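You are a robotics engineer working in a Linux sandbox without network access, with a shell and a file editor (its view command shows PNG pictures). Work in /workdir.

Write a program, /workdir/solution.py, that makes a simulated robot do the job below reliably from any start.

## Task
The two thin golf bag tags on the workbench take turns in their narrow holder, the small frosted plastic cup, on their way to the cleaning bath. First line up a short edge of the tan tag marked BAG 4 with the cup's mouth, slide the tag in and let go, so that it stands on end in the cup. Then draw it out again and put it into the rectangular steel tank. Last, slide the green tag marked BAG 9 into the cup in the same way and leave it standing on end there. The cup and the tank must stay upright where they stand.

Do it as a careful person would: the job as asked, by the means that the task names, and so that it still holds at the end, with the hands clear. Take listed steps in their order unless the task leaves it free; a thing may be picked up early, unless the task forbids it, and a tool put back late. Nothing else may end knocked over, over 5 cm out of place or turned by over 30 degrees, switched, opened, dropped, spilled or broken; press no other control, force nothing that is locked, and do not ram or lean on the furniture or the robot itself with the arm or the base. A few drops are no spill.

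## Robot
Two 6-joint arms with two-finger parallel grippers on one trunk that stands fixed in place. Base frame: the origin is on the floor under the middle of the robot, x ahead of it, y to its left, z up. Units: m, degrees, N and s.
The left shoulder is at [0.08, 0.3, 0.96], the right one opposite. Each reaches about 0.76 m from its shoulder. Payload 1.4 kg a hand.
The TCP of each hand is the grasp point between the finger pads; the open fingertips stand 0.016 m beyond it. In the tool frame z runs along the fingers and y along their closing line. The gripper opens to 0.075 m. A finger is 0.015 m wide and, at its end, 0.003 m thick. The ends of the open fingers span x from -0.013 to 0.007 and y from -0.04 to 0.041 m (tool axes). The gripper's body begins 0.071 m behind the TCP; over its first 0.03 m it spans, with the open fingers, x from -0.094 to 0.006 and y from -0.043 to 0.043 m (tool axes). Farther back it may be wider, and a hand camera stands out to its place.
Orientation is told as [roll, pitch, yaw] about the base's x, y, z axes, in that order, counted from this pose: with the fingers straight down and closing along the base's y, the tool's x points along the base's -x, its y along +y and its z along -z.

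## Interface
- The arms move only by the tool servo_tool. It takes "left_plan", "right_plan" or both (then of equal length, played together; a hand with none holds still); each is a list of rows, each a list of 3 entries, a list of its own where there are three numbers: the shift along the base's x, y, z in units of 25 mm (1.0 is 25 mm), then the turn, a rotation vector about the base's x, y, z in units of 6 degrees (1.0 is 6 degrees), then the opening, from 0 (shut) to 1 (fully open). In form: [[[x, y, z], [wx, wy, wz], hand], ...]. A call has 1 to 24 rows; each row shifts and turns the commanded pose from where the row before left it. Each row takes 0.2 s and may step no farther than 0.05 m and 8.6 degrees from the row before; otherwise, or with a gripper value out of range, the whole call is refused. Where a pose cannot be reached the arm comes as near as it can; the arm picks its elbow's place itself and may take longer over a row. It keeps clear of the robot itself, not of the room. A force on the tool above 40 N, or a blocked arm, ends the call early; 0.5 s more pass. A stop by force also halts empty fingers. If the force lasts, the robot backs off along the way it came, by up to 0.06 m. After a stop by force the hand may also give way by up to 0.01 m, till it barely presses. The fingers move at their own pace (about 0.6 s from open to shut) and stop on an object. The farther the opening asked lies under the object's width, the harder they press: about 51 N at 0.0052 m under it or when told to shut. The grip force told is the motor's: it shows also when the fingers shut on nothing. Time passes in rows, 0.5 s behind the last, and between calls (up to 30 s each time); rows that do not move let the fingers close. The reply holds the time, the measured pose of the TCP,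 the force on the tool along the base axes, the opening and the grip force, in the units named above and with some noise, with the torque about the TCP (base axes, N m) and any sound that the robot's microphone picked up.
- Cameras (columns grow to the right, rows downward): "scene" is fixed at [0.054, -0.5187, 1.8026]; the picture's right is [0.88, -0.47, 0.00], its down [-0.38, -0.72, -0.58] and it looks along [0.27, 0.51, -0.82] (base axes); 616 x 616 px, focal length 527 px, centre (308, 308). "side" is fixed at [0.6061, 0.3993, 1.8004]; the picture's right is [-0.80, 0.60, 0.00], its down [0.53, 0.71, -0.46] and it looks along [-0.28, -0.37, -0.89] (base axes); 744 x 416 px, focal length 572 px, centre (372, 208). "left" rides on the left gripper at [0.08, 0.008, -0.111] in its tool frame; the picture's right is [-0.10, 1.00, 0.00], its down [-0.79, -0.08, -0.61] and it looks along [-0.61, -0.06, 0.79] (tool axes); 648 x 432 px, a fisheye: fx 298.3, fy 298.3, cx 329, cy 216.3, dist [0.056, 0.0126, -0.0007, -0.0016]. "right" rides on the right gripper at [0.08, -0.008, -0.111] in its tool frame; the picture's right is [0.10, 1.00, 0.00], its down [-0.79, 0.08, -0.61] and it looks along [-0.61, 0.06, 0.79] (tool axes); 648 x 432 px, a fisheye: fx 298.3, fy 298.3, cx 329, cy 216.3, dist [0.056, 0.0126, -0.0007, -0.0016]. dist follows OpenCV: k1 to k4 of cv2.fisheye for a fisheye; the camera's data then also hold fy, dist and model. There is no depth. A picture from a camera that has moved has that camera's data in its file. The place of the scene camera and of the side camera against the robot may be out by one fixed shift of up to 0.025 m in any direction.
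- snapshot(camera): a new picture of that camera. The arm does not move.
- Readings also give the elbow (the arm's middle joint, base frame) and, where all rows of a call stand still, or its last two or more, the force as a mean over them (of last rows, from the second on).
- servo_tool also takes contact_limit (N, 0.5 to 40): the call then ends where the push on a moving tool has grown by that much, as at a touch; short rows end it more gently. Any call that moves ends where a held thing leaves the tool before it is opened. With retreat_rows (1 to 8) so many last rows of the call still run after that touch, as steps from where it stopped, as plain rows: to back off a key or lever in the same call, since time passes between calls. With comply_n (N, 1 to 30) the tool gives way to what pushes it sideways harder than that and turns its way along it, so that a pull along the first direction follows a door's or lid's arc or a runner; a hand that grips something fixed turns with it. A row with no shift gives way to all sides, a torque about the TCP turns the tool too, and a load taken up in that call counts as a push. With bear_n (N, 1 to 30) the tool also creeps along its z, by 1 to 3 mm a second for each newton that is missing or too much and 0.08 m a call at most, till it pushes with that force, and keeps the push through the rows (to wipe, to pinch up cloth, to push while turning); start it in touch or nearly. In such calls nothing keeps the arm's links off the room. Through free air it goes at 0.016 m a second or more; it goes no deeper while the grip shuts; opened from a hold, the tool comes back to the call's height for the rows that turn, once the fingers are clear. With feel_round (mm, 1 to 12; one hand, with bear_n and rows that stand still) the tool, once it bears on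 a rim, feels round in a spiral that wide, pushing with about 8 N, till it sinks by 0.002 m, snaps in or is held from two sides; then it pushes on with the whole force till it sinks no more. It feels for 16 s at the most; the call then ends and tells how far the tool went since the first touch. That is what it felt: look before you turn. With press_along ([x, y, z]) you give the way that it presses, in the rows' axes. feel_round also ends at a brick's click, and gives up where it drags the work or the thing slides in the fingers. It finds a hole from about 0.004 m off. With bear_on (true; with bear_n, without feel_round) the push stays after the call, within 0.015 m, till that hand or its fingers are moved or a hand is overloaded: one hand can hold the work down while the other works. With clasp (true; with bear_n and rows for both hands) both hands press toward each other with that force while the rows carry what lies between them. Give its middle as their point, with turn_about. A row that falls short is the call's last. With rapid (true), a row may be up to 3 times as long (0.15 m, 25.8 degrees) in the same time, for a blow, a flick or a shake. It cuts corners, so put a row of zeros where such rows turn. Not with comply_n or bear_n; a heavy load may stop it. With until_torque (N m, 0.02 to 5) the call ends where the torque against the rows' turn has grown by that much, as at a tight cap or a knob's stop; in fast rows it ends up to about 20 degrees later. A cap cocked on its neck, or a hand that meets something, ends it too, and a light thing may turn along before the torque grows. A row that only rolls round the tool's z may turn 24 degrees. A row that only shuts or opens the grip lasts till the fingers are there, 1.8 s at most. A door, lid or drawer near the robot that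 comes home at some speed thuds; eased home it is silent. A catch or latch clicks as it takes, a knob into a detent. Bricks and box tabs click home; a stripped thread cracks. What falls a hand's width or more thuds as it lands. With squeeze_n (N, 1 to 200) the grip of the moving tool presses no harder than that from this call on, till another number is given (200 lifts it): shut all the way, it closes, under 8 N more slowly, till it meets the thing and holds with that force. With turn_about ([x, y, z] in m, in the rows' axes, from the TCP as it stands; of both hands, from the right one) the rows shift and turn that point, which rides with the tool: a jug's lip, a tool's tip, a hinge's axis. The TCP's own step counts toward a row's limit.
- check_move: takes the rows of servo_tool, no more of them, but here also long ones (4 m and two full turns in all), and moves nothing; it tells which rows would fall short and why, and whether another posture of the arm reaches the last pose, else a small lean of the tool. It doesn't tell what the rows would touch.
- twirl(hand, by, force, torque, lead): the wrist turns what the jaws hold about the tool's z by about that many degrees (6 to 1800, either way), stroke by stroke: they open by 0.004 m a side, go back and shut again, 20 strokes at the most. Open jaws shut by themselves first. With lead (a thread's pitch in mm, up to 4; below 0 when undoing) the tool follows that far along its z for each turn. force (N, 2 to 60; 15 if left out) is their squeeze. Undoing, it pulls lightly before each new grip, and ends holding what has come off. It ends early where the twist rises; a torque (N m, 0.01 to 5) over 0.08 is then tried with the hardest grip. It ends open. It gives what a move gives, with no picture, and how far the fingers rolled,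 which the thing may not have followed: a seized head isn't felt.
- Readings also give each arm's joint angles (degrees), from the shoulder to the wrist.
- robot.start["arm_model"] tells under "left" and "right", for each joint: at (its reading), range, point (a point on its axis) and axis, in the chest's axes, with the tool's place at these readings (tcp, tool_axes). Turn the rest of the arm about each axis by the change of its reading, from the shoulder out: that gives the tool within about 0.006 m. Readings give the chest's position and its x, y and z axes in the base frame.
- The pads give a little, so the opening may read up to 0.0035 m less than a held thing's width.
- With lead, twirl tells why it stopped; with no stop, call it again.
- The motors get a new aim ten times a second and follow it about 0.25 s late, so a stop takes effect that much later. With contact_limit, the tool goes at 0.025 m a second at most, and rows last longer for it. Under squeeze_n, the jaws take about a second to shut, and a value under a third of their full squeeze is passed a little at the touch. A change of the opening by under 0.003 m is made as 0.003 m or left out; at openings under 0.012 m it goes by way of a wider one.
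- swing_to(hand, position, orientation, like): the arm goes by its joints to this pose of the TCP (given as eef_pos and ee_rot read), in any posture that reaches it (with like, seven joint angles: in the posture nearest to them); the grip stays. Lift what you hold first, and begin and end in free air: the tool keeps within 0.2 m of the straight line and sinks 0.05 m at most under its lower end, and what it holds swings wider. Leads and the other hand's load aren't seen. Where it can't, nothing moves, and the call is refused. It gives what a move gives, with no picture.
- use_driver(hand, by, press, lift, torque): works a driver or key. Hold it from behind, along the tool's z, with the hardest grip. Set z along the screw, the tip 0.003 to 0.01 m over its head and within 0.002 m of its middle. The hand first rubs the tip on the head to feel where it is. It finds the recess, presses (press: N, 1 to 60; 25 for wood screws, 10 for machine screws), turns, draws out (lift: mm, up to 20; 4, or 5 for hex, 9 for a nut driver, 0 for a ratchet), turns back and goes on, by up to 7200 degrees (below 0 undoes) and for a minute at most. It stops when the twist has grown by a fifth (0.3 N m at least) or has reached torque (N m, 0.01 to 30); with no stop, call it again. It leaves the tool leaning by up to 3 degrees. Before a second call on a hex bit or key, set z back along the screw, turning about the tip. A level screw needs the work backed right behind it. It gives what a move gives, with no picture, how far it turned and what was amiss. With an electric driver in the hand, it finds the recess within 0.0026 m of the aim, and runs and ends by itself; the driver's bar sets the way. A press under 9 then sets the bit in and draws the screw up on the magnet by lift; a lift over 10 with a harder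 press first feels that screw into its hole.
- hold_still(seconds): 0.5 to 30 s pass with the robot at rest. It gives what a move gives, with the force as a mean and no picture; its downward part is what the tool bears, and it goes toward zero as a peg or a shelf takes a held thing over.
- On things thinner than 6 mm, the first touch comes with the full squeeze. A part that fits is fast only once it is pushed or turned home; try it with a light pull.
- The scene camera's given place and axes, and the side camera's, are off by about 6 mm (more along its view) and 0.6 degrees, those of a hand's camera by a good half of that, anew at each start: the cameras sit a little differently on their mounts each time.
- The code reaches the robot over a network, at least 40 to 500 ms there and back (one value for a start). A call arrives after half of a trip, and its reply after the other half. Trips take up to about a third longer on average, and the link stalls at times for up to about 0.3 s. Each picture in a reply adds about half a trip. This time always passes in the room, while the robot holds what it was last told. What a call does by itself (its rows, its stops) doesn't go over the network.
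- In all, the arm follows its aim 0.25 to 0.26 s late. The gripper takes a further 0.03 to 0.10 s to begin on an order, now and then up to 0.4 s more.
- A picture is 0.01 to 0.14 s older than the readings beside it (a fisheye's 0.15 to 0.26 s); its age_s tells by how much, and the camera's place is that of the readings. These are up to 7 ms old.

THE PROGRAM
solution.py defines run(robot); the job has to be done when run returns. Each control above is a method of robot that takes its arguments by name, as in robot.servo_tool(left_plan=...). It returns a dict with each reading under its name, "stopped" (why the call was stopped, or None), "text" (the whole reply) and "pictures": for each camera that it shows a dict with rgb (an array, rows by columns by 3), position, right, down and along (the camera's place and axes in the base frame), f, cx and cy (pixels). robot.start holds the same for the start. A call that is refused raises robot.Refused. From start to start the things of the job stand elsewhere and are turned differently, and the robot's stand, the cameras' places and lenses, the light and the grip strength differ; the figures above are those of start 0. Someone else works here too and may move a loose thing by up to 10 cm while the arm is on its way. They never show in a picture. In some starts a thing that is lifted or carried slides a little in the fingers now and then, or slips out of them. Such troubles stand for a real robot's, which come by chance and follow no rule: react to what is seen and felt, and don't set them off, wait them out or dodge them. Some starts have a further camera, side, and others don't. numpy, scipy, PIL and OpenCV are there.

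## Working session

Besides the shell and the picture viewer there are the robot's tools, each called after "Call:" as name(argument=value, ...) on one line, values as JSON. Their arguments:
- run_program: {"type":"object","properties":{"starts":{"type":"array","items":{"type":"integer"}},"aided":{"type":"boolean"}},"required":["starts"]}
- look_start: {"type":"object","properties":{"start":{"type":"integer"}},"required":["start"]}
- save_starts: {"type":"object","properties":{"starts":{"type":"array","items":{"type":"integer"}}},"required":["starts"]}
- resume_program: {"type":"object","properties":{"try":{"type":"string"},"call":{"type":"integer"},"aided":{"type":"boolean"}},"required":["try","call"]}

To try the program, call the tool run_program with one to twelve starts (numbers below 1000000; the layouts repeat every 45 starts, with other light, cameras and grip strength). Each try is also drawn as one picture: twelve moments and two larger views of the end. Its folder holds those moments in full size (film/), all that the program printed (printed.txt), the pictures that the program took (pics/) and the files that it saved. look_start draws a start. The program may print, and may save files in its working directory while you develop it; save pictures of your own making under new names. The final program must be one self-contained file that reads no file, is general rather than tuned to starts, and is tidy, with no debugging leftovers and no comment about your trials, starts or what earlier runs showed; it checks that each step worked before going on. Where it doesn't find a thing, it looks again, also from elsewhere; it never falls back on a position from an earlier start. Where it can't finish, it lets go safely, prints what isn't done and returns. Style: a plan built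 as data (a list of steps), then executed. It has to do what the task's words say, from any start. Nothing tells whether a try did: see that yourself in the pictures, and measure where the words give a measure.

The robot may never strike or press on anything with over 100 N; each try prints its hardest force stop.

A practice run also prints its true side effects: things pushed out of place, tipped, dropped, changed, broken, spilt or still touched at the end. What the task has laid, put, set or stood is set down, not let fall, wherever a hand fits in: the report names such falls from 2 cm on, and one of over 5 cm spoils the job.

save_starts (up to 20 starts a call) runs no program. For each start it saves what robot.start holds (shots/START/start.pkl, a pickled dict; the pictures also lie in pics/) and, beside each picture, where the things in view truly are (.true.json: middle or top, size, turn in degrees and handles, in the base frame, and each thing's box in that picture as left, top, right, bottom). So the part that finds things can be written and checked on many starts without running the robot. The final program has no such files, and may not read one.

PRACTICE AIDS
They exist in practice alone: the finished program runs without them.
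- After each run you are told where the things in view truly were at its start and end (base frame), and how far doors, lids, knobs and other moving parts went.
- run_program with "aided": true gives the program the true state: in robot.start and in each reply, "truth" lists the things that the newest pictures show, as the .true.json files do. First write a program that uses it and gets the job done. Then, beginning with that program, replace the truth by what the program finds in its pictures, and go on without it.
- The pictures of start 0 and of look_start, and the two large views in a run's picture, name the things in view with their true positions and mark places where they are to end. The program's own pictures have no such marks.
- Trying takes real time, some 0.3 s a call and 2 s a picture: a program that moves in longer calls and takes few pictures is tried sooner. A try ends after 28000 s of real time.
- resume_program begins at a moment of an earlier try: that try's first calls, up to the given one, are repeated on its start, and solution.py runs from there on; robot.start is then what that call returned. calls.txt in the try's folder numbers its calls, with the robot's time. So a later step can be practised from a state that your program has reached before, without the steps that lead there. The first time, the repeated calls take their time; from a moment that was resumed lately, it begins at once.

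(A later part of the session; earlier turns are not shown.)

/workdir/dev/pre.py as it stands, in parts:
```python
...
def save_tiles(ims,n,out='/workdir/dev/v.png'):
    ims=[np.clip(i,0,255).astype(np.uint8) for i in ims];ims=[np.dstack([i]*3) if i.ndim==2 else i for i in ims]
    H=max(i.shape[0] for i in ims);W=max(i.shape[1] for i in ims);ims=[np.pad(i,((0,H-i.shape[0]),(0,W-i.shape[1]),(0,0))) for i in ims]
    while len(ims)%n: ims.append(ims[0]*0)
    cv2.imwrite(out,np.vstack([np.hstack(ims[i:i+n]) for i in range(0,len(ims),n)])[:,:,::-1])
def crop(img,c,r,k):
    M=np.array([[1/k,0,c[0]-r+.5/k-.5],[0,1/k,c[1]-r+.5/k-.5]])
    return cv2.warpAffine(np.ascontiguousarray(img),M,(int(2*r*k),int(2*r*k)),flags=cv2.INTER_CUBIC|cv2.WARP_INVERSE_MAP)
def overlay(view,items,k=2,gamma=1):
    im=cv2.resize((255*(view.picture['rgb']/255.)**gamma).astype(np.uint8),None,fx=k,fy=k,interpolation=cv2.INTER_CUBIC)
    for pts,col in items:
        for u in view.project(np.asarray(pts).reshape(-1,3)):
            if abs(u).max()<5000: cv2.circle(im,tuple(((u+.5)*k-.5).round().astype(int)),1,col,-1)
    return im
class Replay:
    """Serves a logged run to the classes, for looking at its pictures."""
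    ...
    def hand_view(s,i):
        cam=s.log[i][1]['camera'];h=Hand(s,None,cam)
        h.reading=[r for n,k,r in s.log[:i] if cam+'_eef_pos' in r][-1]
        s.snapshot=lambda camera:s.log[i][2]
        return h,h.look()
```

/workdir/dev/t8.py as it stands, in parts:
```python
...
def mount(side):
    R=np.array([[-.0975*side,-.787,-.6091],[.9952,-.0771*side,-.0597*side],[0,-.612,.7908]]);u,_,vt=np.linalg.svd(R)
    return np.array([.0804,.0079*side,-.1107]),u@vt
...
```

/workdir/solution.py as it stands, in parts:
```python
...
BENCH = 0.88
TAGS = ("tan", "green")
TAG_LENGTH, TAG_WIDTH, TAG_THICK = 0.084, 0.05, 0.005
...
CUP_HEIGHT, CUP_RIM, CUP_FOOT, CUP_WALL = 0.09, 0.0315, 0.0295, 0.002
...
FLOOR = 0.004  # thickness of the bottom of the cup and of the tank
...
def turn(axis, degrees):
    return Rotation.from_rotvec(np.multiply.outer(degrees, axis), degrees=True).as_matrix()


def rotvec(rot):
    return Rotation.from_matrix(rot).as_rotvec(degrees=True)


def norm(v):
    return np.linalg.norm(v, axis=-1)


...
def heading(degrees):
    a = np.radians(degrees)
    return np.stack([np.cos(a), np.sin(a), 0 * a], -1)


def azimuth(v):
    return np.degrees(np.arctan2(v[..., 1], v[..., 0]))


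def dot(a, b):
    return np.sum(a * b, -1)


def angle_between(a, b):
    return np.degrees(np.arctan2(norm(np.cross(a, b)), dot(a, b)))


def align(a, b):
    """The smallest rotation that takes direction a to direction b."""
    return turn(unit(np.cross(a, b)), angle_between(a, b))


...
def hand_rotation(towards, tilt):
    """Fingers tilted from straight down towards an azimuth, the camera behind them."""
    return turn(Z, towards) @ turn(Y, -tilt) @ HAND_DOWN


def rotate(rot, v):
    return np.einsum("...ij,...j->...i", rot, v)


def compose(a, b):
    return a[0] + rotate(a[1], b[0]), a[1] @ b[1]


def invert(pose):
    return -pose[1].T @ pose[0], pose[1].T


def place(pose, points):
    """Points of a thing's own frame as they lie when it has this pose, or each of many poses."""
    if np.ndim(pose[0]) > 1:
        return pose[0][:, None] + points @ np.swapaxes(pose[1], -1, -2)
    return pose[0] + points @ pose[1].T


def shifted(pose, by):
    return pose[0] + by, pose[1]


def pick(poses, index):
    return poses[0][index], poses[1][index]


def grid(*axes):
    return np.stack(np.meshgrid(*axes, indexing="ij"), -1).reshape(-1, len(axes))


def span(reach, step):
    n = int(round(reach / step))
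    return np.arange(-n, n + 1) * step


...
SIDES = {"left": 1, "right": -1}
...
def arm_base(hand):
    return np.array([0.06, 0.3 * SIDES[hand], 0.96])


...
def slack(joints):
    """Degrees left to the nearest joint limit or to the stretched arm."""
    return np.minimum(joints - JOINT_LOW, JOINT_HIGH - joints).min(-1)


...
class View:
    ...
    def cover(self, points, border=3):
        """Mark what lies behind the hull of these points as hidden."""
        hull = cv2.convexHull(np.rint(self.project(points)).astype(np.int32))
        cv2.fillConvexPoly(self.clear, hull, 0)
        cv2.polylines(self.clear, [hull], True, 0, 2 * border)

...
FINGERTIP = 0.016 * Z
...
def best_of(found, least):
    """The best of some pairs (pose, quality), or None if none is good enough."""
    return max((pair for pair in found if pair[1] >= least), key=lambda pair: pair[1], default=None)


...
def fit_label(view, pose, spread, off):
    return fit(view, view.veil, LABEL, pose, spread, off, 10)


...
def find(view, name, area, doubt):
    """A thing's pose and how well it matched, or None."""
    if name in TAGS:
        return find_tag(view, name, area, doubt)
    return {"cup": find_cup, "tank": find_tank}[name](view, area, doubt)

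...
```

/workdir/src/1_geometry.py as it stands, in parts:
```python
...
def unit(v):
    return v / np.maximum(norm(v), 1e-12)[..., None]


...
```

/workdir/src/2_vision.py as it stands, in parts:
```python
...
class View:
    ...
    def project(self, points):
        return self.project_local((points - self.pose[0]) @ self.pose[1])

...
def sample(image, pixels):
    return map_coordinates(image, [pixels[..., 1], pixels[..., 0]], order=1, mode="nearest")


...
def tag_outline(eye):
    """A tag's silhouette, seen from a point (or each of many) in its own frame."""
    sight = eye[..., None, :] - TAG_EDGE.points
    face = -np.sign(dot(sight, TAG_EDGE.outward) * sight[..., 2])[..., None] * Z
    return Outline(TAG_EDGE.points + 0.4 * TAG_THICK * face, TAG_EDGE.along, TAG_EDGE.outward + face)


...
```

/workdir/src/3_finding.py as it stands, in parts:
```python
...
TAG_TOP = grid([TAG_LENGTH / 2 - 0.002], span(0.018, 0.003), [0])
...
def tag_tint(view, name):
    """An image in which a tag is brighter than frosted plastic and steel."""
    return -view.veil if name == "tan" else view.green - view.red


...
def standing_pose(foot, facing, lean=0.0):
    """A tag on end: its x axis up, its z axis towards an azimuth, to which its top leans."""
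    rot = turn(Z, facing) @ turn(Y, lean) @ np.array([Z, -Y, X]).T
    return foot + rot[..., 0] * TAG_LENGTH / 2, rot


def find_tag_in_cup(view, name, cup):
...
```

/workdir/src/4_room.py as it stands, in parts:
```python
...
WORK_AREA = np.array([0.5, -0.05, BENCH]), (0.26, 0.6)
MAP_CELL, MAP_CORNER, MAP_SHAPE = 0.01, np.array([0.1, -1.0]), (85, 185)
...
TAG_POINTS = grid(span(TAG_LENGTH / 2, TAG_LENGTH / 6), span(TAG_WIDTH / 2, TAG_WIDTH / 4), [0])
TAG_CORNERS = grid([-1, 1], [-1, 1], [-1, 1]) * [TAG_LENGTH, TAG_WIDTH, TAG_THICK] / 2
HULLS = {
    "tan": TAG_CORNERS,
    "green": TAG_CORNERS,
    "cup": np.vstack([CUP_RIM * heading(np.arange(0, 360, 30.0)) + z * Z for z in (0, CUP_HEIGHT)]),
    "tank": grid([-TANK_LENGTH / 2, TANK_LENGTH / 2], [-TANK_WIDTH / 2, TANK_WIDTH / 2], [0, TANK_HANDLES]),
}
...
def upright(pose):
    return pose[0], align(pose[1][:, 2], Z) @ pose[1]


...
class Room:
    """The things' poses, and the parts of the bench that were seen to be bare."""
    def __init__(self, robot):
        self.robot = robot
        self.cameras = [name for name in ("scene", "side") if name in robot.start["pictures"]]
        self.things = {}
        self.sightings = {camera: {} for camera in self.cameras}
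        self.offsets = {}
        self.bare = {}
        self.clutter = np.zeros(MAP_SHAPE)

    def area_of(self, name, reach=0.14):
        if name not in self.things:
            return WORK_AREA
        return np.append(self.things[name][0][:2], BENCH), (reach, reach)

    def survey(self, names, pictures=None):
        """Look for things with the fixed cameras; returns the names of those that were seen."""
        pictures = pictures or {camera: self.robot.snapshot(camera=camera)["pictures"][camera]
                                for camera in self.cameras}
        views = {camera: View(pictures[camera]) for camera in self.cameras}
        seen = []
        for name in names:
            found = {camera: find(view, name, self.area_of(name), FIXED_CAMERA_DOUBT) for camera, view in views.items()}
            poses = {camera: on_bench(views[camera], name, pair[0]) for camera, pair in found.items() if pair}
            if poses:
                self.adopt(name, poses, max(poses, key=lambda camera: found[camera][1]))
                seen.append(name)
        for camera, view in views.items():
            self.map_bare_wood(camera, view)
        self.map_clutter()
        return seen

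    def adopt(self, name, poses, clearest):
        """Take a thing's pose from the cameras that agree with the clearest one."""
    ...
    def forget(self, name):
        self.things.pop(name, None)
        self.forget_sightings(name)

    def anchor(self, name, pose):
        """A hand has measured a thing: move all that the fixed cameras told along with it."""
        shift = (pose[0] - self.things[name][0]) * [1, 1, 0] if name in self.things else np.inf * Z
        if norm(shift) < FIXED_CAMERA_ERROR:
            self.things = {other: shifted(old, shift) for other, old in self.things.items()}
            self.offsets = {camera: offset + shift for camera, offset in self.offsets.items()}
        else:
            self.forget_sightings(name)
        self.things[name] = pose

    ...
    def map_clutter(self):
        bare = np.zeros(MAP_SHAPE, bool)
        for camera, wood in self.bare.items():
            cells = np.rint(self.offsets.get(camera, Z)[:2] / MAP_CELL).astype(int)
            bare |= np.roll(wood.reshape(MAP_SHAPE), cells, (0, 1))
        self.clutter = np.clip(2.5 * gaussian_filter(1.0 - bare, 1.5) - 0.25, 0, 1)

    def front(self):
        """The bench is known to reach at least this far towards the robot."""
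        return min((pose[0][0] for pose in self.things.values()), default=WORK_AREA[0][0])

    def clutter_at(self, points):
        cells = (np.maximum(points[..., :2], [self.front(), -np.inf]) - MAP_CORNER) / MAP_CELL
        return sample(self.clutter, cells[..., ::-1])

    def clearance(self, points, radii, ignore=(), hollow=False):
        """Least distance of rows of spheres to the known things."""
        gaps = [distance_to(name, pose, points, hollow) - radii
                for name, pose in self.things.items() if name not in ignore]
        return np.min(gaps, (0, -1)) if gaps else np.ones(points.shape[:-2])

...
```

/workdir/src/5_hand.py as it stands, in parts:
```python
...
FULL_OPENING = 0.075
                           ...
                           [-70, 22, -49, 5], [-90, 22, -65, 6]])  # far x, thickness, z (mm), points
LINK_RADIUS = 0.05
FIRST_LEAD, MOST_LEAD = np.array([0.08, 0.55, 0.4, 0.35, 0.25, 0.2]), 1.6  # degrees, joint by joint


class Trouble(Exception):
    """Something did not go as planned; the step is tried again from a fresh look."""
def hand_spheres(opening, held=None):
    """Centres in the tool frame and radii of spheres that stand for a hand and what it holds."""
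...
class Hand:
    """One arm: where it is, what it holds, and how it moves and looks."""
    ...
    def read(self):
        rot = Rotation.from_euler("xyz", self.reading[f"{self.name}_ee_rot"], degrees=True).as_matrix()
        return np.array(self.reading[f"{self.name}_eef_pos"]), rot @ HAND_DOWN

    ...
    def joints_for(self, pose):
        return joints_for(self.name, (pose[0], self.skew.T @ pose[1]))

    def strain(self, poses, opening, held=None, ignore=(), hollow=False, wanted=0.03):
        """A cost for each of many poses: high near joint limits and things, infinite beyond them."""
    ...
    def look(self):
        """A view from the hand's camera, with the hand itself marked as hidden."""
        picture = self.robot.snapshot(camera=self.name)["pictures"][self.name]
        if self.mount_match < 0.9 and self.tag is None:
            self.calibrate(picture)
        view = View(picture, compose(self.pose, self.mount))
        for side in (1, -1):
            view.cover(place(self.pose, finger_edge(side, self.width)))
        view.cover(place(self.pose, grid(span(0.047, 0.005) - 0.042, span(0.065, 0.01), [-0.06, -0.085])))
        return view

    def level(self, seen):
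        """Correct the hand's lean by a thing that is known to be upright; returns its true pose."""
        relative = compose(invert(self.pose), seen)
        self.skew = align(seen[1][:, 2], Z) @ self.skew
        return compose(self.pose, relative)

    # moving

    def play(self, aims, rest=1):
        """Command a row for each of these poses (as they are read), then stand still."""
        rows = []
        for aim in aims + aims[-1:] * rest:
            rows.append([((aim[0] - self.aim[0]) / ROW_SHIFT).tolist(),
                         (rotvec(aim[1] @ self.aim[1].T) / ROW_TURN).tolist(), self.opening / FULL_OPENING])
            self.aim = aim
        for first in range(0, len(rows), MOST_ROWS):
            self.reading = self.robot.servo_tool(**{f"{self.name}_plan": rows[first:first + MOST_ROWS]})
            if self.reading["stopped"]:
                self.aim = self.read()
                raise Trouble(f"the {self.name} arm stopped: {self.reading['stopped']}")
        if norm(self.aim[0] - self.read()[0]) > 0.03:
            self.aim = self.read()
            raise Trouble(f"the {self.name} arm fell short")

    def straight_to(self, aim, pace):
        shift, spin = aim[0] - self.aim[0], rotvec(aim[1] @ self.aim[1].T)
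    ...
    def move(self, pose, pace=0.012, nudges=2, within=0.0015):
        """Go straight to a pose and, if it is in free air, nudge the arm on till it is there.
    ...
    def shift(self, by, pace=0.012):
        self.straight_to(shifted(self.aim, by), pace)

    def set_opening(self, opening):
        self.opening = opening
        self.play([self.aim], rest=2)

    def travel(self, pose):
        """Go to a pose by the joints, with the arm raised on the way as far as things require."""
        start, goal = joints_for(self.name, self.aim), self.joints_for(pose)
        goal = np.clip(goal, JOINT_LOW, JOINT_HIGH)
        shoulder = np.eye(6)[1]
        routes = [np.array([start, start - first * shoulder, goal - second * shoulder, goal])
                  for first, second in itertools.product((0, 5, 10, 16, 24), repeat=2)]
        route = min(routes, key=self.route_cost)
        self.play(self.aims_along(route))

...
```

```bash
cd /workdir; cat > src/6_planning.py <<'EOF'

# ---------------------------------------------------------------- where the hands must be

TIP_CORNERS = np.array([[-0.005, 0, 0.0165], [0.006, 0, 0.0165]])
FLARE = 43  # degrees by which a finger widens on the side away from the camera
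AZIMUTHS = np.arange(-180.0, 180.0, 5.0)
PINCH_OPENING, DRAW_OPENING = 0.064, 0.026
DRAW_TILTS = 10, 20, 30, 40, 50, 60
ENTRY_DEPTH, DRAW_DEPTH = 0.011, 0.02
DETOUR_COST = 40


def fingertips_at(point, rot):
    """The hand's pose that has the middle of its tips over a point, their lowest corner level with it."""
    corners = TIP_CORNERS @ np.swapaxes(rot, -1, -2)
    return point - corners.mean(-2) * [1, 1, 0] - corners[..., 2].min(-1)[..., None] * Z, rot


def pinch_hold(askew, along, tilt):
    """The hand's pose at the long edges of a lying tag, in the tag's frame."""
    return fingertips_at(np.multiply.outer(along, X) - TAG_THICK / 2 * Z, hand_rotation(askew, tilt))


END_HOLD = pinch_hold(0, 0.036, -20)


def over_cup(grip, cup, towards, height, back=0.0):
    """The hand's pose that hangs its tag on end, with the lower edge this high over the cup's rim."""
    foot = cup[0] + (CUP_HEIGHT + height) * Z - back * heading(towards)
    return compose(standing_pose(foot, towards + 180), invert(grip))


def insertion_depth(grip):
    """How far a tag can go into the cup with the fingers still clear of the rim."""
    overhang = TAG_LENGTH / 2 + place(invert(grip), TIP_CORNERS)[:, 0].min()
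    return min(overhang - 0.0025, CUP_HEIGHT - FLOOR)


def draw_pose(cup, towards, tilt, depth):
    """The hand with its tips this deep in the cup, and the fingers centred in the mouth."""
    ahead = max(depth, ENTRY_DEPTH) / 2 * (np.tan(np.radians(tilt)) - np.tan(np.radians(FLARE - tilt)))
    return fingertips_at(cup[0] + (CUP_HEIGHT - depth) * Z + ahead * heading(towards), hand_rotation(towards, tilt))


def draw_grip(tilt):
    cup = np.zeros(3), np.eye(3)
    return compose(invert(draw_pose(cup, 0.0, tilt, DRAW_DEPTH)), standing_pose(FLOOR * Z, 90.0))


def cheapest(costs, *columns):
    """The lowest of some costs, and the entries of the columns that go with it."""
    best = np.argmin(costs)
    return (costs[best], *(column[best] for column in columns))


def choose(options, what):
    """The cheapest of some options that each begin with their cost, without the cost."""
    cost, *rest = min(options, key=lambda option: option[0])
    if not np.isfinite(cost):
        raise Trouble(f"there is no way to {what}")
    return rest


def plan_look(hand, target, distance, near=None):
    """A pose in free air from which the hand's camera sees a point, past what the hand holds."""
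    radial = azimuth(target - arm_base(hand.name))
    aside = (-32, 32) if hand.tag else (0,)
    towards, tilt, farther, side = grid(radial + span(90, 10), range(0, 70, 10), (0, 0.03), aside).T
    rot = hand_rotation(towards, tilt)
    ray = turn(X, side) @ turn(Y, -17) @ Z
    poses = target - rotate(rot, hand.mount[0] + (distance + farther)[:, None] * ray), rot
    points, radii = hand_spheres(hand.opening, hand.grip)
    lowest = (place(poses, points)[..., 2] - radii).min(1)
    near = hand_rotation(radial, 20) if near is None else near
    costs = (hand.strain(poses, hand.opening, hand.grip, wanted=0.05) + 2000 * np.maximum(SAFE_HEIGHT - lowest, 0)
             + 0.4 * norm(rotvec(rot @ near.T)))
    return tuple(choose([cheapest(costs, *poses)], "look from close by"))


def plan_laying(hand, grip):
    """The cost and the hand's pose for setting the tag that it holds on the tank's floor."""
    tank = hand.room.things["tank"]
    radial = azimuth(tank[0] - arm_base(hand.name))
    towards, tilt, roll, x, y = grid(radial + span(60, 15), range(0, 75, 15), [0], span(0.02, 0.02), span(0.015, 0.015)).T
    rot = turn(Z, towards) @ turn(X, roll) @ hand_rotation(0, tilt)
    corners = place(grip, TAG_CORNERS) @ np.swapaxes(rot, 1, 2)
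    middle = rotate(rot, grip[0])
    height = middle[:, 2] - corners[..., 2].min(1)
    poses = place(tank, np.stack([x, y, FLOOR + height], 1)) - middle, rot
    costs = hand.strain(poses, 0.02, grip, ignore=["tan"], hollow=True, wanted=0.02) + 1000 * height
    return cheapest(costs, *poses)


def draw_costs(hand, towards, tilt):
    deep = draw_pose(hand.room.things["cup"], towards, tilt, DRAW_DEPTH)
    return (hand.strain(deep, DRAW_OPENING, ignore=["cup", *TAGS])
            + hand.strain(shifted(deep, 0.1 * Z), DRAW_OPENING, ignore=["cup", *TAGS])
            + 0.03 * max(tilt - 30, 0) ** 2 + min(plan_laying(hand, draw_grip(tilt))[0], 400))


def plan_draw(hands, tag):
    """The hand, its azimuth and its tilt for drawing a tag out of the cup by its faces."""
    side, askew = grid([-90, 90], span(12, 4)).T
    towards = azimuth(tag[1][:, 2]) + side + askew
    return choose([(cost, hand, best, tilt) for hand in hands for tilt in DRAW_TILTS
                   for cost, best in [cheapest(draw_costs(hand, towards, tilt) + 0.5 * askew**2, towards)]],
                  "reach into the cup")


def later_costs(hands, name):
    """For each azimuth to insert a tag by: what drawing it out again will cost, if that is due."""
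    if name != "tan":
        return 0 * AZIMUTHS
    costs = np.min([draw_costs(hand, AZIMUTHS, tilt) for hand in hands for tilt in DRAW_TILTS], 0)
    quarter = len(AZIMUTHS) // 4
    costs = np.minimum(np.minimum(np.roll(costs, quarter), np.roll(costs, -quarter)), 1000)
    return (np.roll(costs, 1) + costs + np.roll(costs, -1)) / 3


def insertion_costs(hand, grip):
    cup = hand.room.things["cup"]
    deep = over_cup(grip, cup, AZIMUTHS, -insertion_depth(grip))
    high = over_cup(grip, cup, AZIMUTHS, 0.02, back=0.04)
    askance = (AZIMUTHS - azimuth(cup[0] - arm_base(hand.name)) + 180) % 360 - 180
    return (hand.strain(deep, PINCH_OPENING, ignore=["cup", *TAGS])
            + hand.strain(high, PINCH_OPENING, grip, ignore=["cup", *TAGS]) + 0.002 * askance**2)


def onward_costs(hands, name):
    """For each hand: what the way into the cup will cost once it holds a tag by its end."""
    later = later_costs(hands, name)
    return {hand: np.min(insertion_costs(hand, invert(END_HOLD)) + later) for hand in hands}


def pinch_costs(hand, poses, opening, name):
    return sum(hand.strain(shifted(poses, up * Z), opening, ignore=[name], wanted=0.025) for up in (0, 0.04))


def both_ends(tag):
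    return np.array([tag[0], tag[0]]), turn(Z, azimuth(tag[1][:, 0]) + np.array([0, 180]))


def plan_pinch(hands, name, onward, keep=None):
    """The hand, the tag's pose, the hold and the opening for pinching a tag off the bench.

    The hold is END_HOLD if that will do; with any other the tag is first moved to a better place.
    """
    options = []
    for hand in hands:
        ends, change = both_ends(hand.room.things[name]), 15 * (hand is not keep)
        cost, *tag = cheapest(pinch_costs(hand, compose(ends, END_HOLD), PINCH_OPENING, name), *ends)
        options.append((cost + onward[hand] + change, hand, tuple(tag), END_HOLD, PINCH_OPENING))
        for most_askew, most_along, opening in ((0, 0.03, 0.062), (14, 0.015, 0.067), (28, 0.015, FULL_OPENING)):
            end, askew, along, tilt = grid([0, 1], {-most_askew, most_askew} and sorted({-most_askew, most_askew}),
                                           span(most_along, 0.015), range(-10, 50, 10)).T
            tags, holds = pick(ends, end.astype(int)), pinch_hold(askew, along, tilt)
            costs = (pinch_costs(hand, compose(tags, holds), opening, name) + DETOUR_COST + min(onward.values())
                     + 1.5 * most_askew + 300 * abs(along) + 0.01 * (tilt - 10) ** 2 + change)
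            best = np.argmin(costs)
            options.append((costs[best], hand, pick(tags, best), pick(holds, best), opening))
    return choose(options, f"pinch the {name} tag")


def plan_set_down(hand, onward):
    """A place on bare wood for the tag in the hand, where a hand can then take it by its end."""
    room, name, now = hand.room, hand.tag, compose(hand.pose, hand.grip)
    yaws = AZIMUTHS[::3]
    x, y, yaw = grid(room.front + np.arange(0, 0.2, 0.02), span(0.48, 0.03), yaws).T
    tags = np.stack([x, y, 0 * x + BENCH + TAG_THICK / 2], 1), turn(Z, yaw)
    again = np.min([pinch_costs(other, compose(tags, END_HOLD), PINCH_OPENING, name) + cost + 15 * (other is not hand)
                    for other, cost in onward.items()], 0).reshape(-1, len(yaws))
    again = np.minimum(again, np.roll(again, len(yaws) // 2, 1)).ravel()
    covered = place(tags, 1.4 * TAG_POINTS)
    costs = (again + pinch_costs(hand, compose(tags, invert(hand.grip)), PINCH_OPENING, name)
             + 200 * room.clutter_at(covered).max(1) + np.where(room.clearance(covered, 0, [name]) > 0.01, 0, np.inf)
             + 40 * norm(tags[0] - now[0]) + 0.03 * angle_between(tags[1][..., 0], now[1][:, 0])
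             + 200 * np.maximum(room.front + 0.03 - x, 0))
    return tuple(choose([cheapest(costs, *tags)], f"set the {name} tag down"))
EOF
sed -i 's/{-most_askew, most_askew} and sorted/sorted/' src/6_planning.py
cat > src/7_job.py <<'EOF'

# ---------------------------------------------------------------- the job

HAND_CAMERA_DOUBT = 0.015, 4.0
THINGS = (*TAGS, "cup", "tank")


class Job:
    """The steps of the job. Each one checks its result and raises Trouble if it isn't right."""

    def __init__(self, robot):
        self.room = Room(robot)
        self.hands = [Hand(robot, self.room, name) for name in SIDES]
        self.hand = None  # the one at work; the other is parked
        self.lying = set(THINGS)  # what stands or lies on the bench itself
        self.room.survey(THINGS, robot.start["pictures"])

    def use(self, hand):
        for other in self.hands:
            if other is not hand:
                other.park()
        self.hand = hand

    # finding

    def survey(self):
        return self.room.survey([name for name in THINGS if name in self.lying])

    def require(self, *names):
        """Make sure that it is known roughly where these things are."""
        for name in names:
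            if name not in self.room.things:
                self.search(name)

    def search(self, name):
        self.use(None)
        if name in self.survey():
            return
        raise Trouble(f"the {name} is nowhere to be seen")

    def locate(self, name, near=None):
        """Measure a thing from free air with the working hand's camera; returns the view."""
        hand, room = self.hand, self.room
        for distance in (0.25, 0.33):
            hand.travel(plan_look(hand, place(room.things[name], HULLS[name].mean(0)), distance, near))
            self.survey()
            view = hand.look()
            found = find(view, name, room.area_of(name), HAND_CAMERA_DOUBT)
            if found:
                room.anchor(name, hand.level(found[0], view))
                return view
        room.forget(name)
        raise Trouble(f"the {name} is not where it was seen")

    def refit(self, name):
        """Measure a thing again from close by; returns the view."""
        hand, expected = self.hand, self.room.things[name]
        view = hand.look()
        fitter, least = {"cup": (fit_cup, 0.5), "tank": (fit_tank, 0.5)}.get(name, (fit_label, 0.8))
        pose, share = fitter(view, expected, [0.006] * 3 + [1.0, 1.0, 4.0], 0.012)
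        if share < least:
            raise Trouble(f"the {name} has gone from under the hand")
        self.room.things[name] = hand.level(pose, view)
        return view

    def see_in_cup(self, name, view):
        found = find_tag_in_cup(view, name, self.room.things["cup"])
        if not found:
            raise Trouble(f"the {name} tag is not seen in the cup")
        self.room.things[name] = found[0]

    # the steps

    def pick_up(self, name):
        """Get a tag off the bench, held by one end."""
        for _ in range(3):
            self.require(name, "cup", "tank")
            if self.pinch(name) is END_HOLD:
                return
            self.set_down(plan_set_down(self.hand, onward_costs(self.hands, name)))
        raise Trouble(f"the {name} tag can't be taken by its end")

    def pinch(self, name):
        room, looked = self.room, []
        while True:
            hand, tag, hold, opening = plan_pinch(self.hands, name, onward_costs(self.hands, name), self.hand)
            self.use(hand)
            hand.opening = opening
            if hand in looked[-1:] or len(looked) > 2:
                break
            self.locate(name)
            looked.append(hand)
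        room.things[name] = tag
        hand.travel(shifted(compose(tag, hold), 0.05 * Z))
        for height, nudges in ((0.018, 1), (0.007, 2), (-0.0025, 0)):
            self.refit(name)
            hand.move(shifted(compose(room.things[name], hold), height * Z), nudges=nudges)
        hand.set_opening(0)
        if not TAG_WIDTH - 0.004 < hand.width < opening - 0.004:
            hand.set_opening(opening)
            raise Trouble(f"the fingers missed the {name} tag")
        self.take(name)
        hand.shift(0.045 * Z)
        hand.look()
        return hold

    def take(self, name):
        self.hand.hold(name, self.room.things[name])
        self.room.forget(name)
        self.lying.discard(name)

    def set_down(self, tag):
        hand, name = self.hand, self.hand.tag

        def lowered(height):
            pose = compose(tag, invert(hand.grip))
            return shifted(pose, (height + max(BENCH - place(pose, TIP_CORNERS)[:, 2].min(), 0)) * Z)

        hand.travel(lowered(0.04))
        hand.look()
        hand.move(lowered(0.008), nudges=0)
        hand.move(lowered(-0.003), nudges=0)
        self.room.things[name] = upright(compose(hand.pose, hand.grip))
        self.lying.add(name)
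        hand.let_go(min(hand.width + 0.014, FULL_OPENING))
        hand.shift(0.05 * Z)

    def insert(self, name):
        """Hang the held tag over the cup's mouth, slide it in and let go."""
        hand, room = self.hand, self.room
        self.require("cup", "tank")

        def direction():
            costs = insertion_costs(hand, hand.grip) + later_costs(self.hands, name)
            return choose([cheapest(costs, AZIMUTHS)], "reach the cup")[0]

        def over(height, back=0.0):
            return over_cup(hand.grip, room.things["cup"], towards, height, back)

        self.locate("cup", hand_rotation(direction(), 60))
        towards = direction()
        hand.travel(over(0.025, back=0.04))
        hand.move(over(0.015, back=0.035), nudges=0)
        self.refit("cup")
        for _ in range(4):
            hand.move(over(0.008))
            self.refit("cup")
            if norm((over(0.008)[0] - hand.pose[0])[:2]) < 0.002:
                break
        else:
            raise Trouble(f"the {name} tag can't be lined up with the cup")
        for depth in (0.008, 0.04, insertion_depth(hand.grip)):
            hand.move(over(-depth), pace=0.008, nudges=1)
            if hand.pose[0][2] > over(-depth)[0][2] + 0.005:
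                raise Trouble(f"the {name} tag catches on the cup")
        hand.let_go(PINCH_OPENING)
        hand.shift(0.04 * Z)
        self.see_in_cup(name, self.locate("cup", hand_rotation(towards, 20)))

    def draw(self, name):
        """Take the tag in the cup by its faces and lift it out."""
        room = self.room
        self.require("cup", "tank")
        hand, towards, tilt = plan_draw(self.hands, room.things[name])
        self.use(hand)
        hand.opening = DRAW_OPENING
        self.see_in_cup(name, self.locate("cup", hand_rotation(towards, tilt)))
        _, towards, tilt = plan_draw([hand], room.things[name])
        hand.travel(draw_pose(room.things["cup"], towards, tilt, -0.035))
        for depth in (-0.012, -0.006, ENTRY_DEPTH):
            self.see_in_cup(name, self.refit("cup"))
            cup, tag = room.things["cup"], room.things[name]
            across = heading(towards + 90)
            lean = dot(place(tag, TAG_LENGTH / 2 * X) - cup[0], across) * across
            entry = shifted(draw_pose(cup, towards, tilt, depth), 0.6 * lean)
            hand.move(entry, pace=0.008, nudges=1 if depth > 0 else 2)
        if hand.pose[0][2] > entry[0][2] + 0.004:
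            raise Trouble("the fingers catch on the cup's mouth")
        hand.set_opening(0.016)
        hand.move(draw_pose(cup, towards, tilt, DRAW_DEPTH), pace=0.005, nudges=1)
        hand.set_opening(0)
        if hand.width < 0.001:
            raise Trouble(f"the fingers missed the {name} tag")
        room.things[name] = standing_pose(cup[0] + FLOOR * Z, towards + 90)
        self.take(name)
        hand.move(shifted(hand.pose, 0.05 * Z), nudges=0)
        hand.move(shifted(draw_pose(cup, towards, tilt, DRAW_DEPTH), 0.11 * Z), nudges=0)
        hand.look()

    def lay_in_tank(self, name):
        hand, room = self.hand, self.room
        self.require("tank")
        self.locate("tank")
        pose = tuple(choose([plan_laying(hand, hand.grip)], "reach into the tank"))
        hand.travel(shifted(pose, 0.11 * Z))
        hand.look()
        hand.move(shifted(pose, 0.02 * Z), nudges=1)
        hand.look()
        hand.move(shifted(pose, -0.002 * Z), nudges=0)
        hand.let_go(0.03)
        hand.look()
        hand.shift(0.1 * Z)
        self.locate("tank")


PLAN = [
    ("pick up the tan tag", Job.pick_up, "tan"),
    ("stand the tan tag in the cup", Job.insert, "tan"),
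    ("draw the tan tag out of the cup", Job.draw, "tan"),
    ("put the tan tag into the tank", Job.lay_in_tank, "tan"),
    ("pick up the green tag", Job.pick_up, "green"),
    ("stand the green tag in the cup", Job.insert, "green"),
]


def run(robot):
    job = Job(robot)
    for title, action, name in PLAN:
        print(title)
        action(job, name)
    job.use(None)
EOF
python3 - <<'EOF'
def sub(f,a,b):
    s=open(f).read();assert a in s,(f,a);open(f,'w').write(s.replace(a,b))
f='src/5_hand.py'
sub(f,'''        view.cover(place(self.pose, grid(span(0.047, 0.005) - 0.042, span(0.065, 0.01), [-0.06, -0.085])))
        return view

    def level(self, seen):
        """Correct the hand's lean by a thing that is known to be upright; returns its true pose."""
        relative = compose(invert(self.pose), seen)
        self.skew = align(seen[1][:, 2], Z) @ self.skew
        return compose(self.pose, relative)
''','''        view.cover(place(self.pose, grid(span(0.047, 0.005) - 0.042, span(0.065, 0.01), [-0.06, -0.085])))
        if self.tag:
            self.track(view)
            view.cover(place(compose(self.pose, self.grip), TAG_CORNERS))
        return view

    def track(self, view):
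        """Measure how the held tag sits in the fingers, where it may have slid and swivelled."""
        if self.width < TAG_WIDTH / 2:
            return
        found = []
        for swivel in (0, 15, -15, 30, -30):
            guess = compose((FINGERTIP - turn(Y, swivel) @ FINGERTIP, turn(Y, swivel)), self.grip)
            found.append(fit_label(view, compose(self.pose, guess), [0.008] * 3 + [8] * 3, 0.016))
            if found[-1][1] > 0.9:
                break
        best = best_of(found, 0.7)
        if not best:
            raise Trouble(f"the {self.tag} tag is not seen in the hand")
        self.grip = compose(invert(self.pose), best[0])

    def level(self, seen, view):
        """Correct the hand's lean and its view by a thing that is upright; returns the thing's true pose."""
        relative = compose(invert(self.pose), seen)
        self.skew = align(seen[1][:, 2], Z) @ self.skew
        view.pose = compose(self.pose, self.mount)
        return compose(self.pose, relative)
''')
sub(f,'''    def travel(self, pose):
''','''    def hold(self, name, pose):
        self.tag, self.grip = name, compose(invert(self.pose), pose)

    def let_go(self, opening):
        self.tag = self.grip = None
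        self.set_opening(opening)

    def rise(self):
        """Go straight up till the hand and what it holds are clear of the things."""
        points, radii = hand_spheres(self.width, self.grip)
        missing = SAFE_HEIGHT - (place(self.pose, points)[:, 2] - radii).min()
        if missing > 0.01:
            self.shift(missing * Z, pace=0.02)

    def park(self):
        s = SIDES[self.name]
        pose = np.array([0.2, 0.52 * s, 1.13]), hand_rotation(55 * s, 30)
        if norm(pose[0] - self.aim[0]) > 0.01:
            self.rise()
            self.travel(pose)

    def travel(self, pose):
''')
sub(f,'LINK_RADIUS = 0.05\n','LINK_RADIUS = 0.05\nSAFE_HEIGHT = BENCH + 0.125\n')
f='src/4_room.py'
sub(f,'''    def front(self):
        """The bench is known to reach at least this far towards the robot."""
        return min((pose[0][0] for pose in self.things.values()), default=WORK_AREA[0][0])

''','')
sub(f,'[self.front(), -np.inf]','[self.front, -np.inf]')
sub(f,'''        self.clutter = np.zeros(MAP_SHAPE)
''','''        self.clutter = np.zeros(MAP_SHAPE)
        self.front = WORK_AREA[0][0]  # the bench is known to reach at least this far towards the robot
''')
sub(f,'''        self.map_clutter()
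        return seen
''','''        self.map_clutter()
        self.front = min([self.front] + [self.things[name][0][0] for name in seen])
        return seen
''')
sub(f,'''            self.offsets = {camera: offset + shift for camera, offset in self.offsets.items()}
''','''            self.offsets = {camera: offset + shift for camera, offset in self.offsets.items()}
            self.front += shift[0]
            self.map_clutter()
''')
EOF
cat > dev/hook.py <<'EOF'


# ---------------------------------------------------------------- dev only
import pickle as _pk, time as _tm, traceback as _tb
np.set_printoptions(precision=1, suppress=True, linewidth=200)
class _Log:
    def __init__(s, robot):
        s.r, s.start, s.Refused, s.log = robot, robot.start, robot.Refused, [("start", {}, robot.start)]
    def __getattr__(s, n):
        f = getattr(s.r, n)
        def g(**k):
            r = f(**k); s.log.append((n, k, r))
            x = [f"{a}: {r[a]}" for a in r if 'reach' in a or 'sound' in a or 'heard' in a]
            if x or r.get("stopped"): _say("  !", r.get("stopped"), x)
            return r
        return g
def _say(*a): print(f"[{len(DEV.log) - 1}]", *a)
def _wrap(owner, name, after):
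    f = owner[name] if isinstance(owner, dict) else getattr(owner, name)
    def g(*a, **k):
        r = f(*a, **k); after(r, *a, **k); return r
    if isinstance(owner, dict): owner[name] = g
    else: setattr(owner, name, g)
def _mm(v): return np.round(1000 * np.asarray(v), 1)
def _at(p): return f"{_mm(p[0])} az {azimuth(np.cross(p[1][:, 1], Z)):.0f} tilt {np.degrees(np.arctan2(p[1][:, 2] @ np.cross(p[1][:, 1], Z), -p[1][2, 2])):.0f}"
_G = globals()
_wrap(Hand, "move", lambda r, h, p, **k: _say("  move", h.name[0], _mm(p[0]), "miss", _mm(h.pose[0] - p[0]), rotvec(h.pose[1] @ p[1].T), "F", h.reading[h.name + "_contact_force"]))
_wrap(Hand, "travel", lambda r, h, p: _say("  travel", h.name[0], _at(p), "slack %.0f" % slack(h.joints_for(p)), "miss", _mm(h.pose[0] - p[0])))
_wrap(Hand, "set_opening", lambda r, h, o: _say("  opening", o, h.width))
_wrap(Hand, "track", lambda r, h, v: _say("  grip", _mm(h.grip[0]), rotvec(h.grip[1] @ END_HOLD[1]), "w", h.width))
_wrap(Hand, "level", lambda r, h, s, v: _say("  level", _mm(r[0]), "yaw %.0f" % azimuth(r[1][:, 0]), "skew", rotvec(h.skew)))
_wrap(Room, "survey", lambda r, room, *a: _say("  survey", {n: tuple(int(x) for x in _mm(room.things[n][0])[:2]) for n in r}))
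_wrap(_G, "find", lambda r, v, n, *a: v.dist is not None and _say("  find", n, r and round(float(r[1]), 2)))
_wrap(_G, "find_tag_in_cup", lambda r, v, n, c: _say("  in cup", n, r and (round(float(r[1]), 2), "top", _mm(place(r[0], .042 * X) - c[0]), "facing", int(azimuth(r[0][1][:, 2])))))
_wrap(_G, "choose", lambda r, o, what: _say("  choose", what, "%.0f" % min(x[0] for x in o), [getattr(x, "name", x) for x in r if np.isscalar(x) or isinstance(x, Hand)]))
def _shares(name):
    def after(r, v, *a):
        if v.dist is not None and _tb.extract_stack()[-3].name in ("refit", "track"): _say("  ", name, "%.2f" % r[1])
    _wrap(_G, name, after)
for _n in ("fit_cup", "fit_tank", "fit_label"): _shares(_n)
_run = run
def run(robot):
    global DEV
    DEV = L = _Log(robot); t = _tm.process_time()
    try: _run(L)
    except Exception: print(_tb.format_exc())
    finally:
        _pk.dump(L.log, open("log.pkl", "wb")); print("calls", len(L.log) - 1, "cpu", round(_tm.process_time() - t))
EOF
cat > dev/build.sh <<'EOF'
#!/bin/sh
cd /workdir; cat src/*.py "$@" dev/hook.py > solution.py; python3 -c "import ast;ast.parse(open('solution.py').read())"
EOF
chmod +x dev/build.sh; dev/build.sh; rm dev/room*.pkl; python3 -m pyflakes solution.py 2>&1 | head
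```

```text
python3.13: No module named pyflakes
```

Call:
run_program(starts=[1], aided=true)

```text
start 1: the program ran to its end; ended at 63 s after 39 calls; force stops 0; side effects: none; picture: runs/007_start1/film.png
truly, at the start (base frame, m): bag tag middle [0.371, -0.074, 0.882], turned 119.0 degrees; dosing cup top [0.449, 0.067, 0.884], turned -62.0 degrees; ultrasonic pot top [0.456, 0.245, 0.884], turned -84.0 degrees; bag tag middle [0.475, -0.103, 0.882], turned -48.0 degrees; screw of the shaft vise middle [0.29, -0.57, 0.961], turned to 0.0 degrees (shut 0.0, open 2880.0); lift-out tank of the ultrasonic bath middle [0.456, 0.245, 0.93], turned -84.0 degrees; jaw of the shaft vise middle [0.419, -0.57, 0.944], slid to 0.0 (shut 0.0, open 0.048); wooden shoe brush middle [0.57, 0.3, 0.899], turned -90.0 degrees; clear dosing cup middle [0.449, 0.067, 0.925], turned -62.0 degrees; red ball marker middle [0.476, -0.3, 0.882], turned 90.0 degrees; trolley battery middle [0.57, 0.505, 0.955], turned -90.0 degrees; blow button of the air compressor middle [0.615, -0.365, 0.932], slid to -0.0 (shut 0.0, open 0.003)
truly, at the end (base frame, m): bag tag middle [0.446, 0.064, 0.926], turned 50.0 degrees; dosing cup top [0.449, 0.067, 0.884], turned -62.0 degrees; ultrasonic pot top [0.456, 0.245, 0.884], turned -84.0 degrees; bag tag middle [0.475, -0.103, 0.882], turned -48.0 degrees; clear dosing cup middle [0.449, 0.067, 0.925], turned -62.0 degrees; lift-out tank of the ultrasonic bath middle [0.456, 0.245, 0.93], turned -84.0 degrees; polishing cloth middle [0.702, 0.068, 0.883], its own corners [[0.603, 0.171, 0.884], [0.597, -0.026, 0.883], [0.796, -0.032, 0.883], [0.802, 0.165, 0.884]], 100% lying open; wooden shoe brush middle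 [0.57, 0.3, 0.899], turned -90.0 degrees; red ball marker middle [0.476, -0.3, 0.882], turned 90.0 degrees; trolley battery middle [0.57, 0.505, 0.955], turned -90.0 degrees; open tin of white shoe polish middle [0.75, 0.21, 0.89], turned -90.0 degrees; trolley battery middle [0.57, 0.675, 0.955], turned -90.0 degrees
truly, parts that move: screw of the shaft vise turns from 0 (shut) to 2880 (open) degrees: 0 at the start, 0 to 0 on the way, 0 at the end; jaw of the shaft vise slides from 0 (shut) to 48 (open) mm: 0 at the start, 0 to 0 on the way, 0 at the end; blow button of the air compressor slides from 0 (shut) to 3 (open) mm: -0 at the start, -0 to -0 on the way, -0 at the end
ag in the cup
[15]   choose reach the cup 42 [np.float64(45.0)]
[15]   choose look from close by 101 []
[16]   travel r [ 297.6   67.7 1034.1] az 73 tilt 20 slack 9 miss [ 1.3 -1.8 -6.7]
[18]   survey {'green': (473, -106), 'cup': (446, 59), 'tank': (453, 236)}
[19]    fit_label 1.00
[19]   grip [34.3 -0.2 27.8] [-0.3 -0.5 -0.4] w 0.0489
[19]   find cup 0.75
[19]   level [445.4  59.6 887. ] yaw -4 skew [-0.3 -2.  -0. ]
[19]   choose reach the cup 42 [np.float64(50.0)]
[20]   travel r [ 410.6   18.3 1085.9] az 50 tilt 69 slack 69 miss [-1.  -0.2  3.5]
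[21]   move r [ 413.8   22.2 1075.9] miss [-0.2 -0.8 -1.1] [-0.4  0.1  0.1] F [-0.5, 0.5, 0.4]
[22]    fit_label 1.00
[22]   grip [34.3 -0.1 27.8] [-0.5 -0.3 -0.4] w 0.0489
[22]    fit_cup 0.69
[22]   level [449.5  62.3 882.1] yaw -4 skew [-0.9 -1.7  0. ]
[25]   move r [ 440.3   51.5 1064. ] miss [-0.2 -0.7 -0.2] [-0.2  0.1 -0.1] F [0.4, -0.3, 0.9]
[26]    fit_label 1.00
[26]   grip [34.3 -0.1 27.8] [-0.4 -0.5 -0.4] w 0.0489
[26]    fit_cup 0.57
[26]   level [448.8  64.8 882.2] yaw -4 skew [-1.  -2.1 -0. ]
[28]   move r [ 439.7   54.2 1064.1] miss [0.8 0.1 0.1] [-0.1  0.1  0. ] F [-0.5, -0.3, -2.3]
[29]    fit_label 1.00
[29]   grip [34.3 -0.1 27.8] [-0.6 -0.4 -0.4] w 0.0489
[29]    fit_cup 0.51
[29]   level [449.4  64.4 882.9] yaw -4 skew [-1.  -2.1  0. ]
[31]   move r [ 440.2   53.7 1048.7] miss [-0.2  0.   1.4] [ 0.1 -0.1  0. ] F [-1.8, -1.5, 0.1]
[32]   move r [ 440.2   53.7 1016.7] miss [-0.2  0.4  0.7] [-0.1  0.1 -0. ] F [0.3, -0.6, 2.2]
[33]   move r [440.2  53.7 986.8] miss [-0.4 -0.1  0.4] [-0.1  0.2 -0. ] F [-0.5, 0.4, 1.5]
[34]   opening 0.064 0.0638
[35]   choose look from close by 4 []
[36]   travel r [ 413.1   23.3 1043.6] az 53 tilt 30 slack 18 miss [ 0.2 -1.1  1.8]
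[38]   survey {'green': (472, -105), 'cup': (447, 61), 'tank': (453, 238)}
[39]   find cup 0.78
[39]   level [445.1  58.8 887.2] yaw 1 skew [-0.4 -1.6 -0. ]
[39]   in cup tan None
Traceback (most recent call last):
  File "solution.py", line 1378, in run
    try: _run(L)
         ~~~~^^^
  File "solution.py", line 1332, in run
    action(job, name)
    ~~~~~~^^^^^^^^^^^
  File "solution.py", line 1270, in insert
    self.see_in_cup(name, self.locate("cup", hand_rotation(towards, 20)))
    ~~~~~~~~~~~~~~~^^^^^^^^^^^^^^^^^^^^^^^^^^^^^^^^^^^^^^^^^^^^^^^^^^^^^^
  File "solution.py", line 1181, in see_in_cup
    raise Trouble(f"the {name} tag is not seen in the cup")
<run_path>.Trouble: the tan tag is not seen in the cup

calls 39 cpu 20
```

```bash
cd /workdir; head -40 runs/007_start1/printed.txt; cat >> dev/pre.py <<'EOF'
def cup_view(run,i):
    rp=Replay(run);h,v=rp.hand_view(i)
    ray=v.pose[1]@unit(np.array([0,-.38,1]));c=v.pose[0]+ray*(BENCH+.05-v.pose[0][2])/ray[2];c[2]=BENCH
    c=np.clip(c,h.pose[0]-.15,h.pose[0]+.15);c[2]=BENCH
    f=find(v,'cup',(c,(.14,.14)),(.015,4))
    return h,v,f and h.level(f[0],v)
EOF
cat > dev/t23.py <<'EOF'
exec(open('dev/pre.py').read())
ims=[]
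for a in sys.argv[1:]:
    run,i,name=a.split(':');h,v,c=cup_view(glob.glob(f'runs/{run}*')[0],int(i))
    bs=best_silhouette
    def spy(*a):
        global R
        R=bs(*a);return R
    best_silhouette=spy;ok=find_tag_in_cup(v,name,c);best_silhouette=bs;q,s=R
    top=v.project(place(q,TAG_TOP))
    print(a,bool(ok),round(s,2),(place(q,.042*X)-c[0])*1000,(place(q,-.042*X)-c[0])*1000,azimuth(q[1][:,2]).round(),[int(np.median(sample(im,top))) for im in (v.red,v.green,v.blue)])
    o=tag_outline(place(invert(q),v.pose[0]));cc=v.project(c[0]+.05*Z);k=3
    ims.append(crop(overlay(v,[(place(q,o.points),(255,0,0))],k),(cc+.5)*k-.5,80*k,1))
    ims.append(crop(np.clip(128+2*tag_tint(v,name),0,255),cc,80,k))
save_tiles(ims,4)
EOF
python3 dev/t23.py 007:39:tan 006:55:tan
```

```text
[0]   survey {'tan': (381, -77), 'green': (484, -106), 'cup': (458, 59), 'tank': (469, 234)}
pick up the tan tag
[0]   choose pinch the tan tag 68 ['right', 0.064]
[1]   travel l [ 200.  520. 1130.] az 55 tilt 30 slack 8 miss [-2.5 -1.4 -0.8]
[1]   choose look from close by 0 []
[2]   travel r [ 336.6 -103.2 1029.6] az 35 tilt 20 slack 21 miss [-1.5 -0.3 -0.2]
[4]   survey {'tan': (381, -77), 'green': (484, -106), 'cup': (459, 60), 'tank': (468, 234)}
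[5]   find tan 1.0
[5]   level [370.6 -77.4 883.2] yaw 118 skew [-0.8 -0.7  0. ]
[5]   choose pinch the tan tag 53 ['right', 0.064]
[6]   travel r [351.1 -40.1 947.9] az 118 tilt -20 slack 3 miss [-0.3 -1.2  2.2]
[7]    fit_label 1.00
[7]   level [370.  -78.6 886.3] yaw 118 skew [-0.8 -0.7 -0. ]
[8]   move r [350.3 -41.3 919.1] miss [-0.4 -0.8 -0.5] [-0.   0.1 -0.3] F [0.9, -0.7, 1.7]
[9]    fit_label 1.00
[9]   level [369.8 -77.7 886.2] yaw 118 skew [-0.7 -0.8 -0. ]
[10]   move r [350.2 -40.4 907.9] miss [-0.3  0.  -0.5] [ 0.  -0.  -0.1] F [0.1, 0.4, 2.3]
[11]    fit_label 1.00
[11]   level [369.3 -77.1 885.8] yaw 118 skew [-0.5 -0.8 -0. ]
[12]   move r [349.7 -39.8 898. ] miss [ 0.1 -0.4  2.1] [ 0.  -0.2 -0.1] F [-0.4, -0.4, 2.5]
[13]   opening 0 0.0489
[15]    fit_label 1.00
[15]   grip [34.3 -0.2 27.7] [-0.3 -0.4 -0.4] w 0.0489
stand the tan tag in the cup
[15]   choose reach the cup 42 [np.float64(45.0)]
[15]   choose look from close by 101 []
[16]   travel r [ 297.6   67.7 1034.1] az 73 tilt 20 slack 9 miss [ 1.3 -1.8 -6.7]
[18]   survey {'green': (473, -106), 'cup': (446, 59), 'tank': (453, 236)}
[19]    fit_label 1.00
[19]   grip [34.3 -0.2 27.8] [-0.3 -0.5 -0.4] w 0.0489
[19]   find cup 0.75
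[19]   level [445.4  59.6 887. ] yaw -4 skew [-0.3 -2.  -0. ]
[19]   choose reach the cup 42 [np.float64(50.0)]
[20]   travel r [ 410.6   18.3 1085.9] az 50 tilt 69 slack 69 miss [-1.  -0.2  3.5]
[21]   move r [ 413.8   22.2 1075.9] miss [-0.2 -0.8 -1.1] [-0.4  0.1  0.1] F [-0.5, 0.5, 0.4]
[22]    fit_label 1.00
[22]   grip [34.3 -0.1 27.8] [-0.5 -0.3 -0.4] w 0.0489
[22]    fit_cup 0.69
[22]   level [449.5  62.3 882.1] yaw -4 skew [-0.9 -1.7  0. ]
[25]   move r [ 440.3   51.5 1064. ] miss [-0.2 -0.7 -0.2] [-0.2  0.1 -0.1] F [0.4, -0.3, 0.9]
007:39:tan False 0.39 [-2.389  0.736 87.879] [1.251 3.381 4.   ] 36.0 [200, 151, 98]
006:55:tan True 0.53 [12.305  8.808 87.138] [1.71  3.174 4.   ] 28.0 [205, 161, 99]
```

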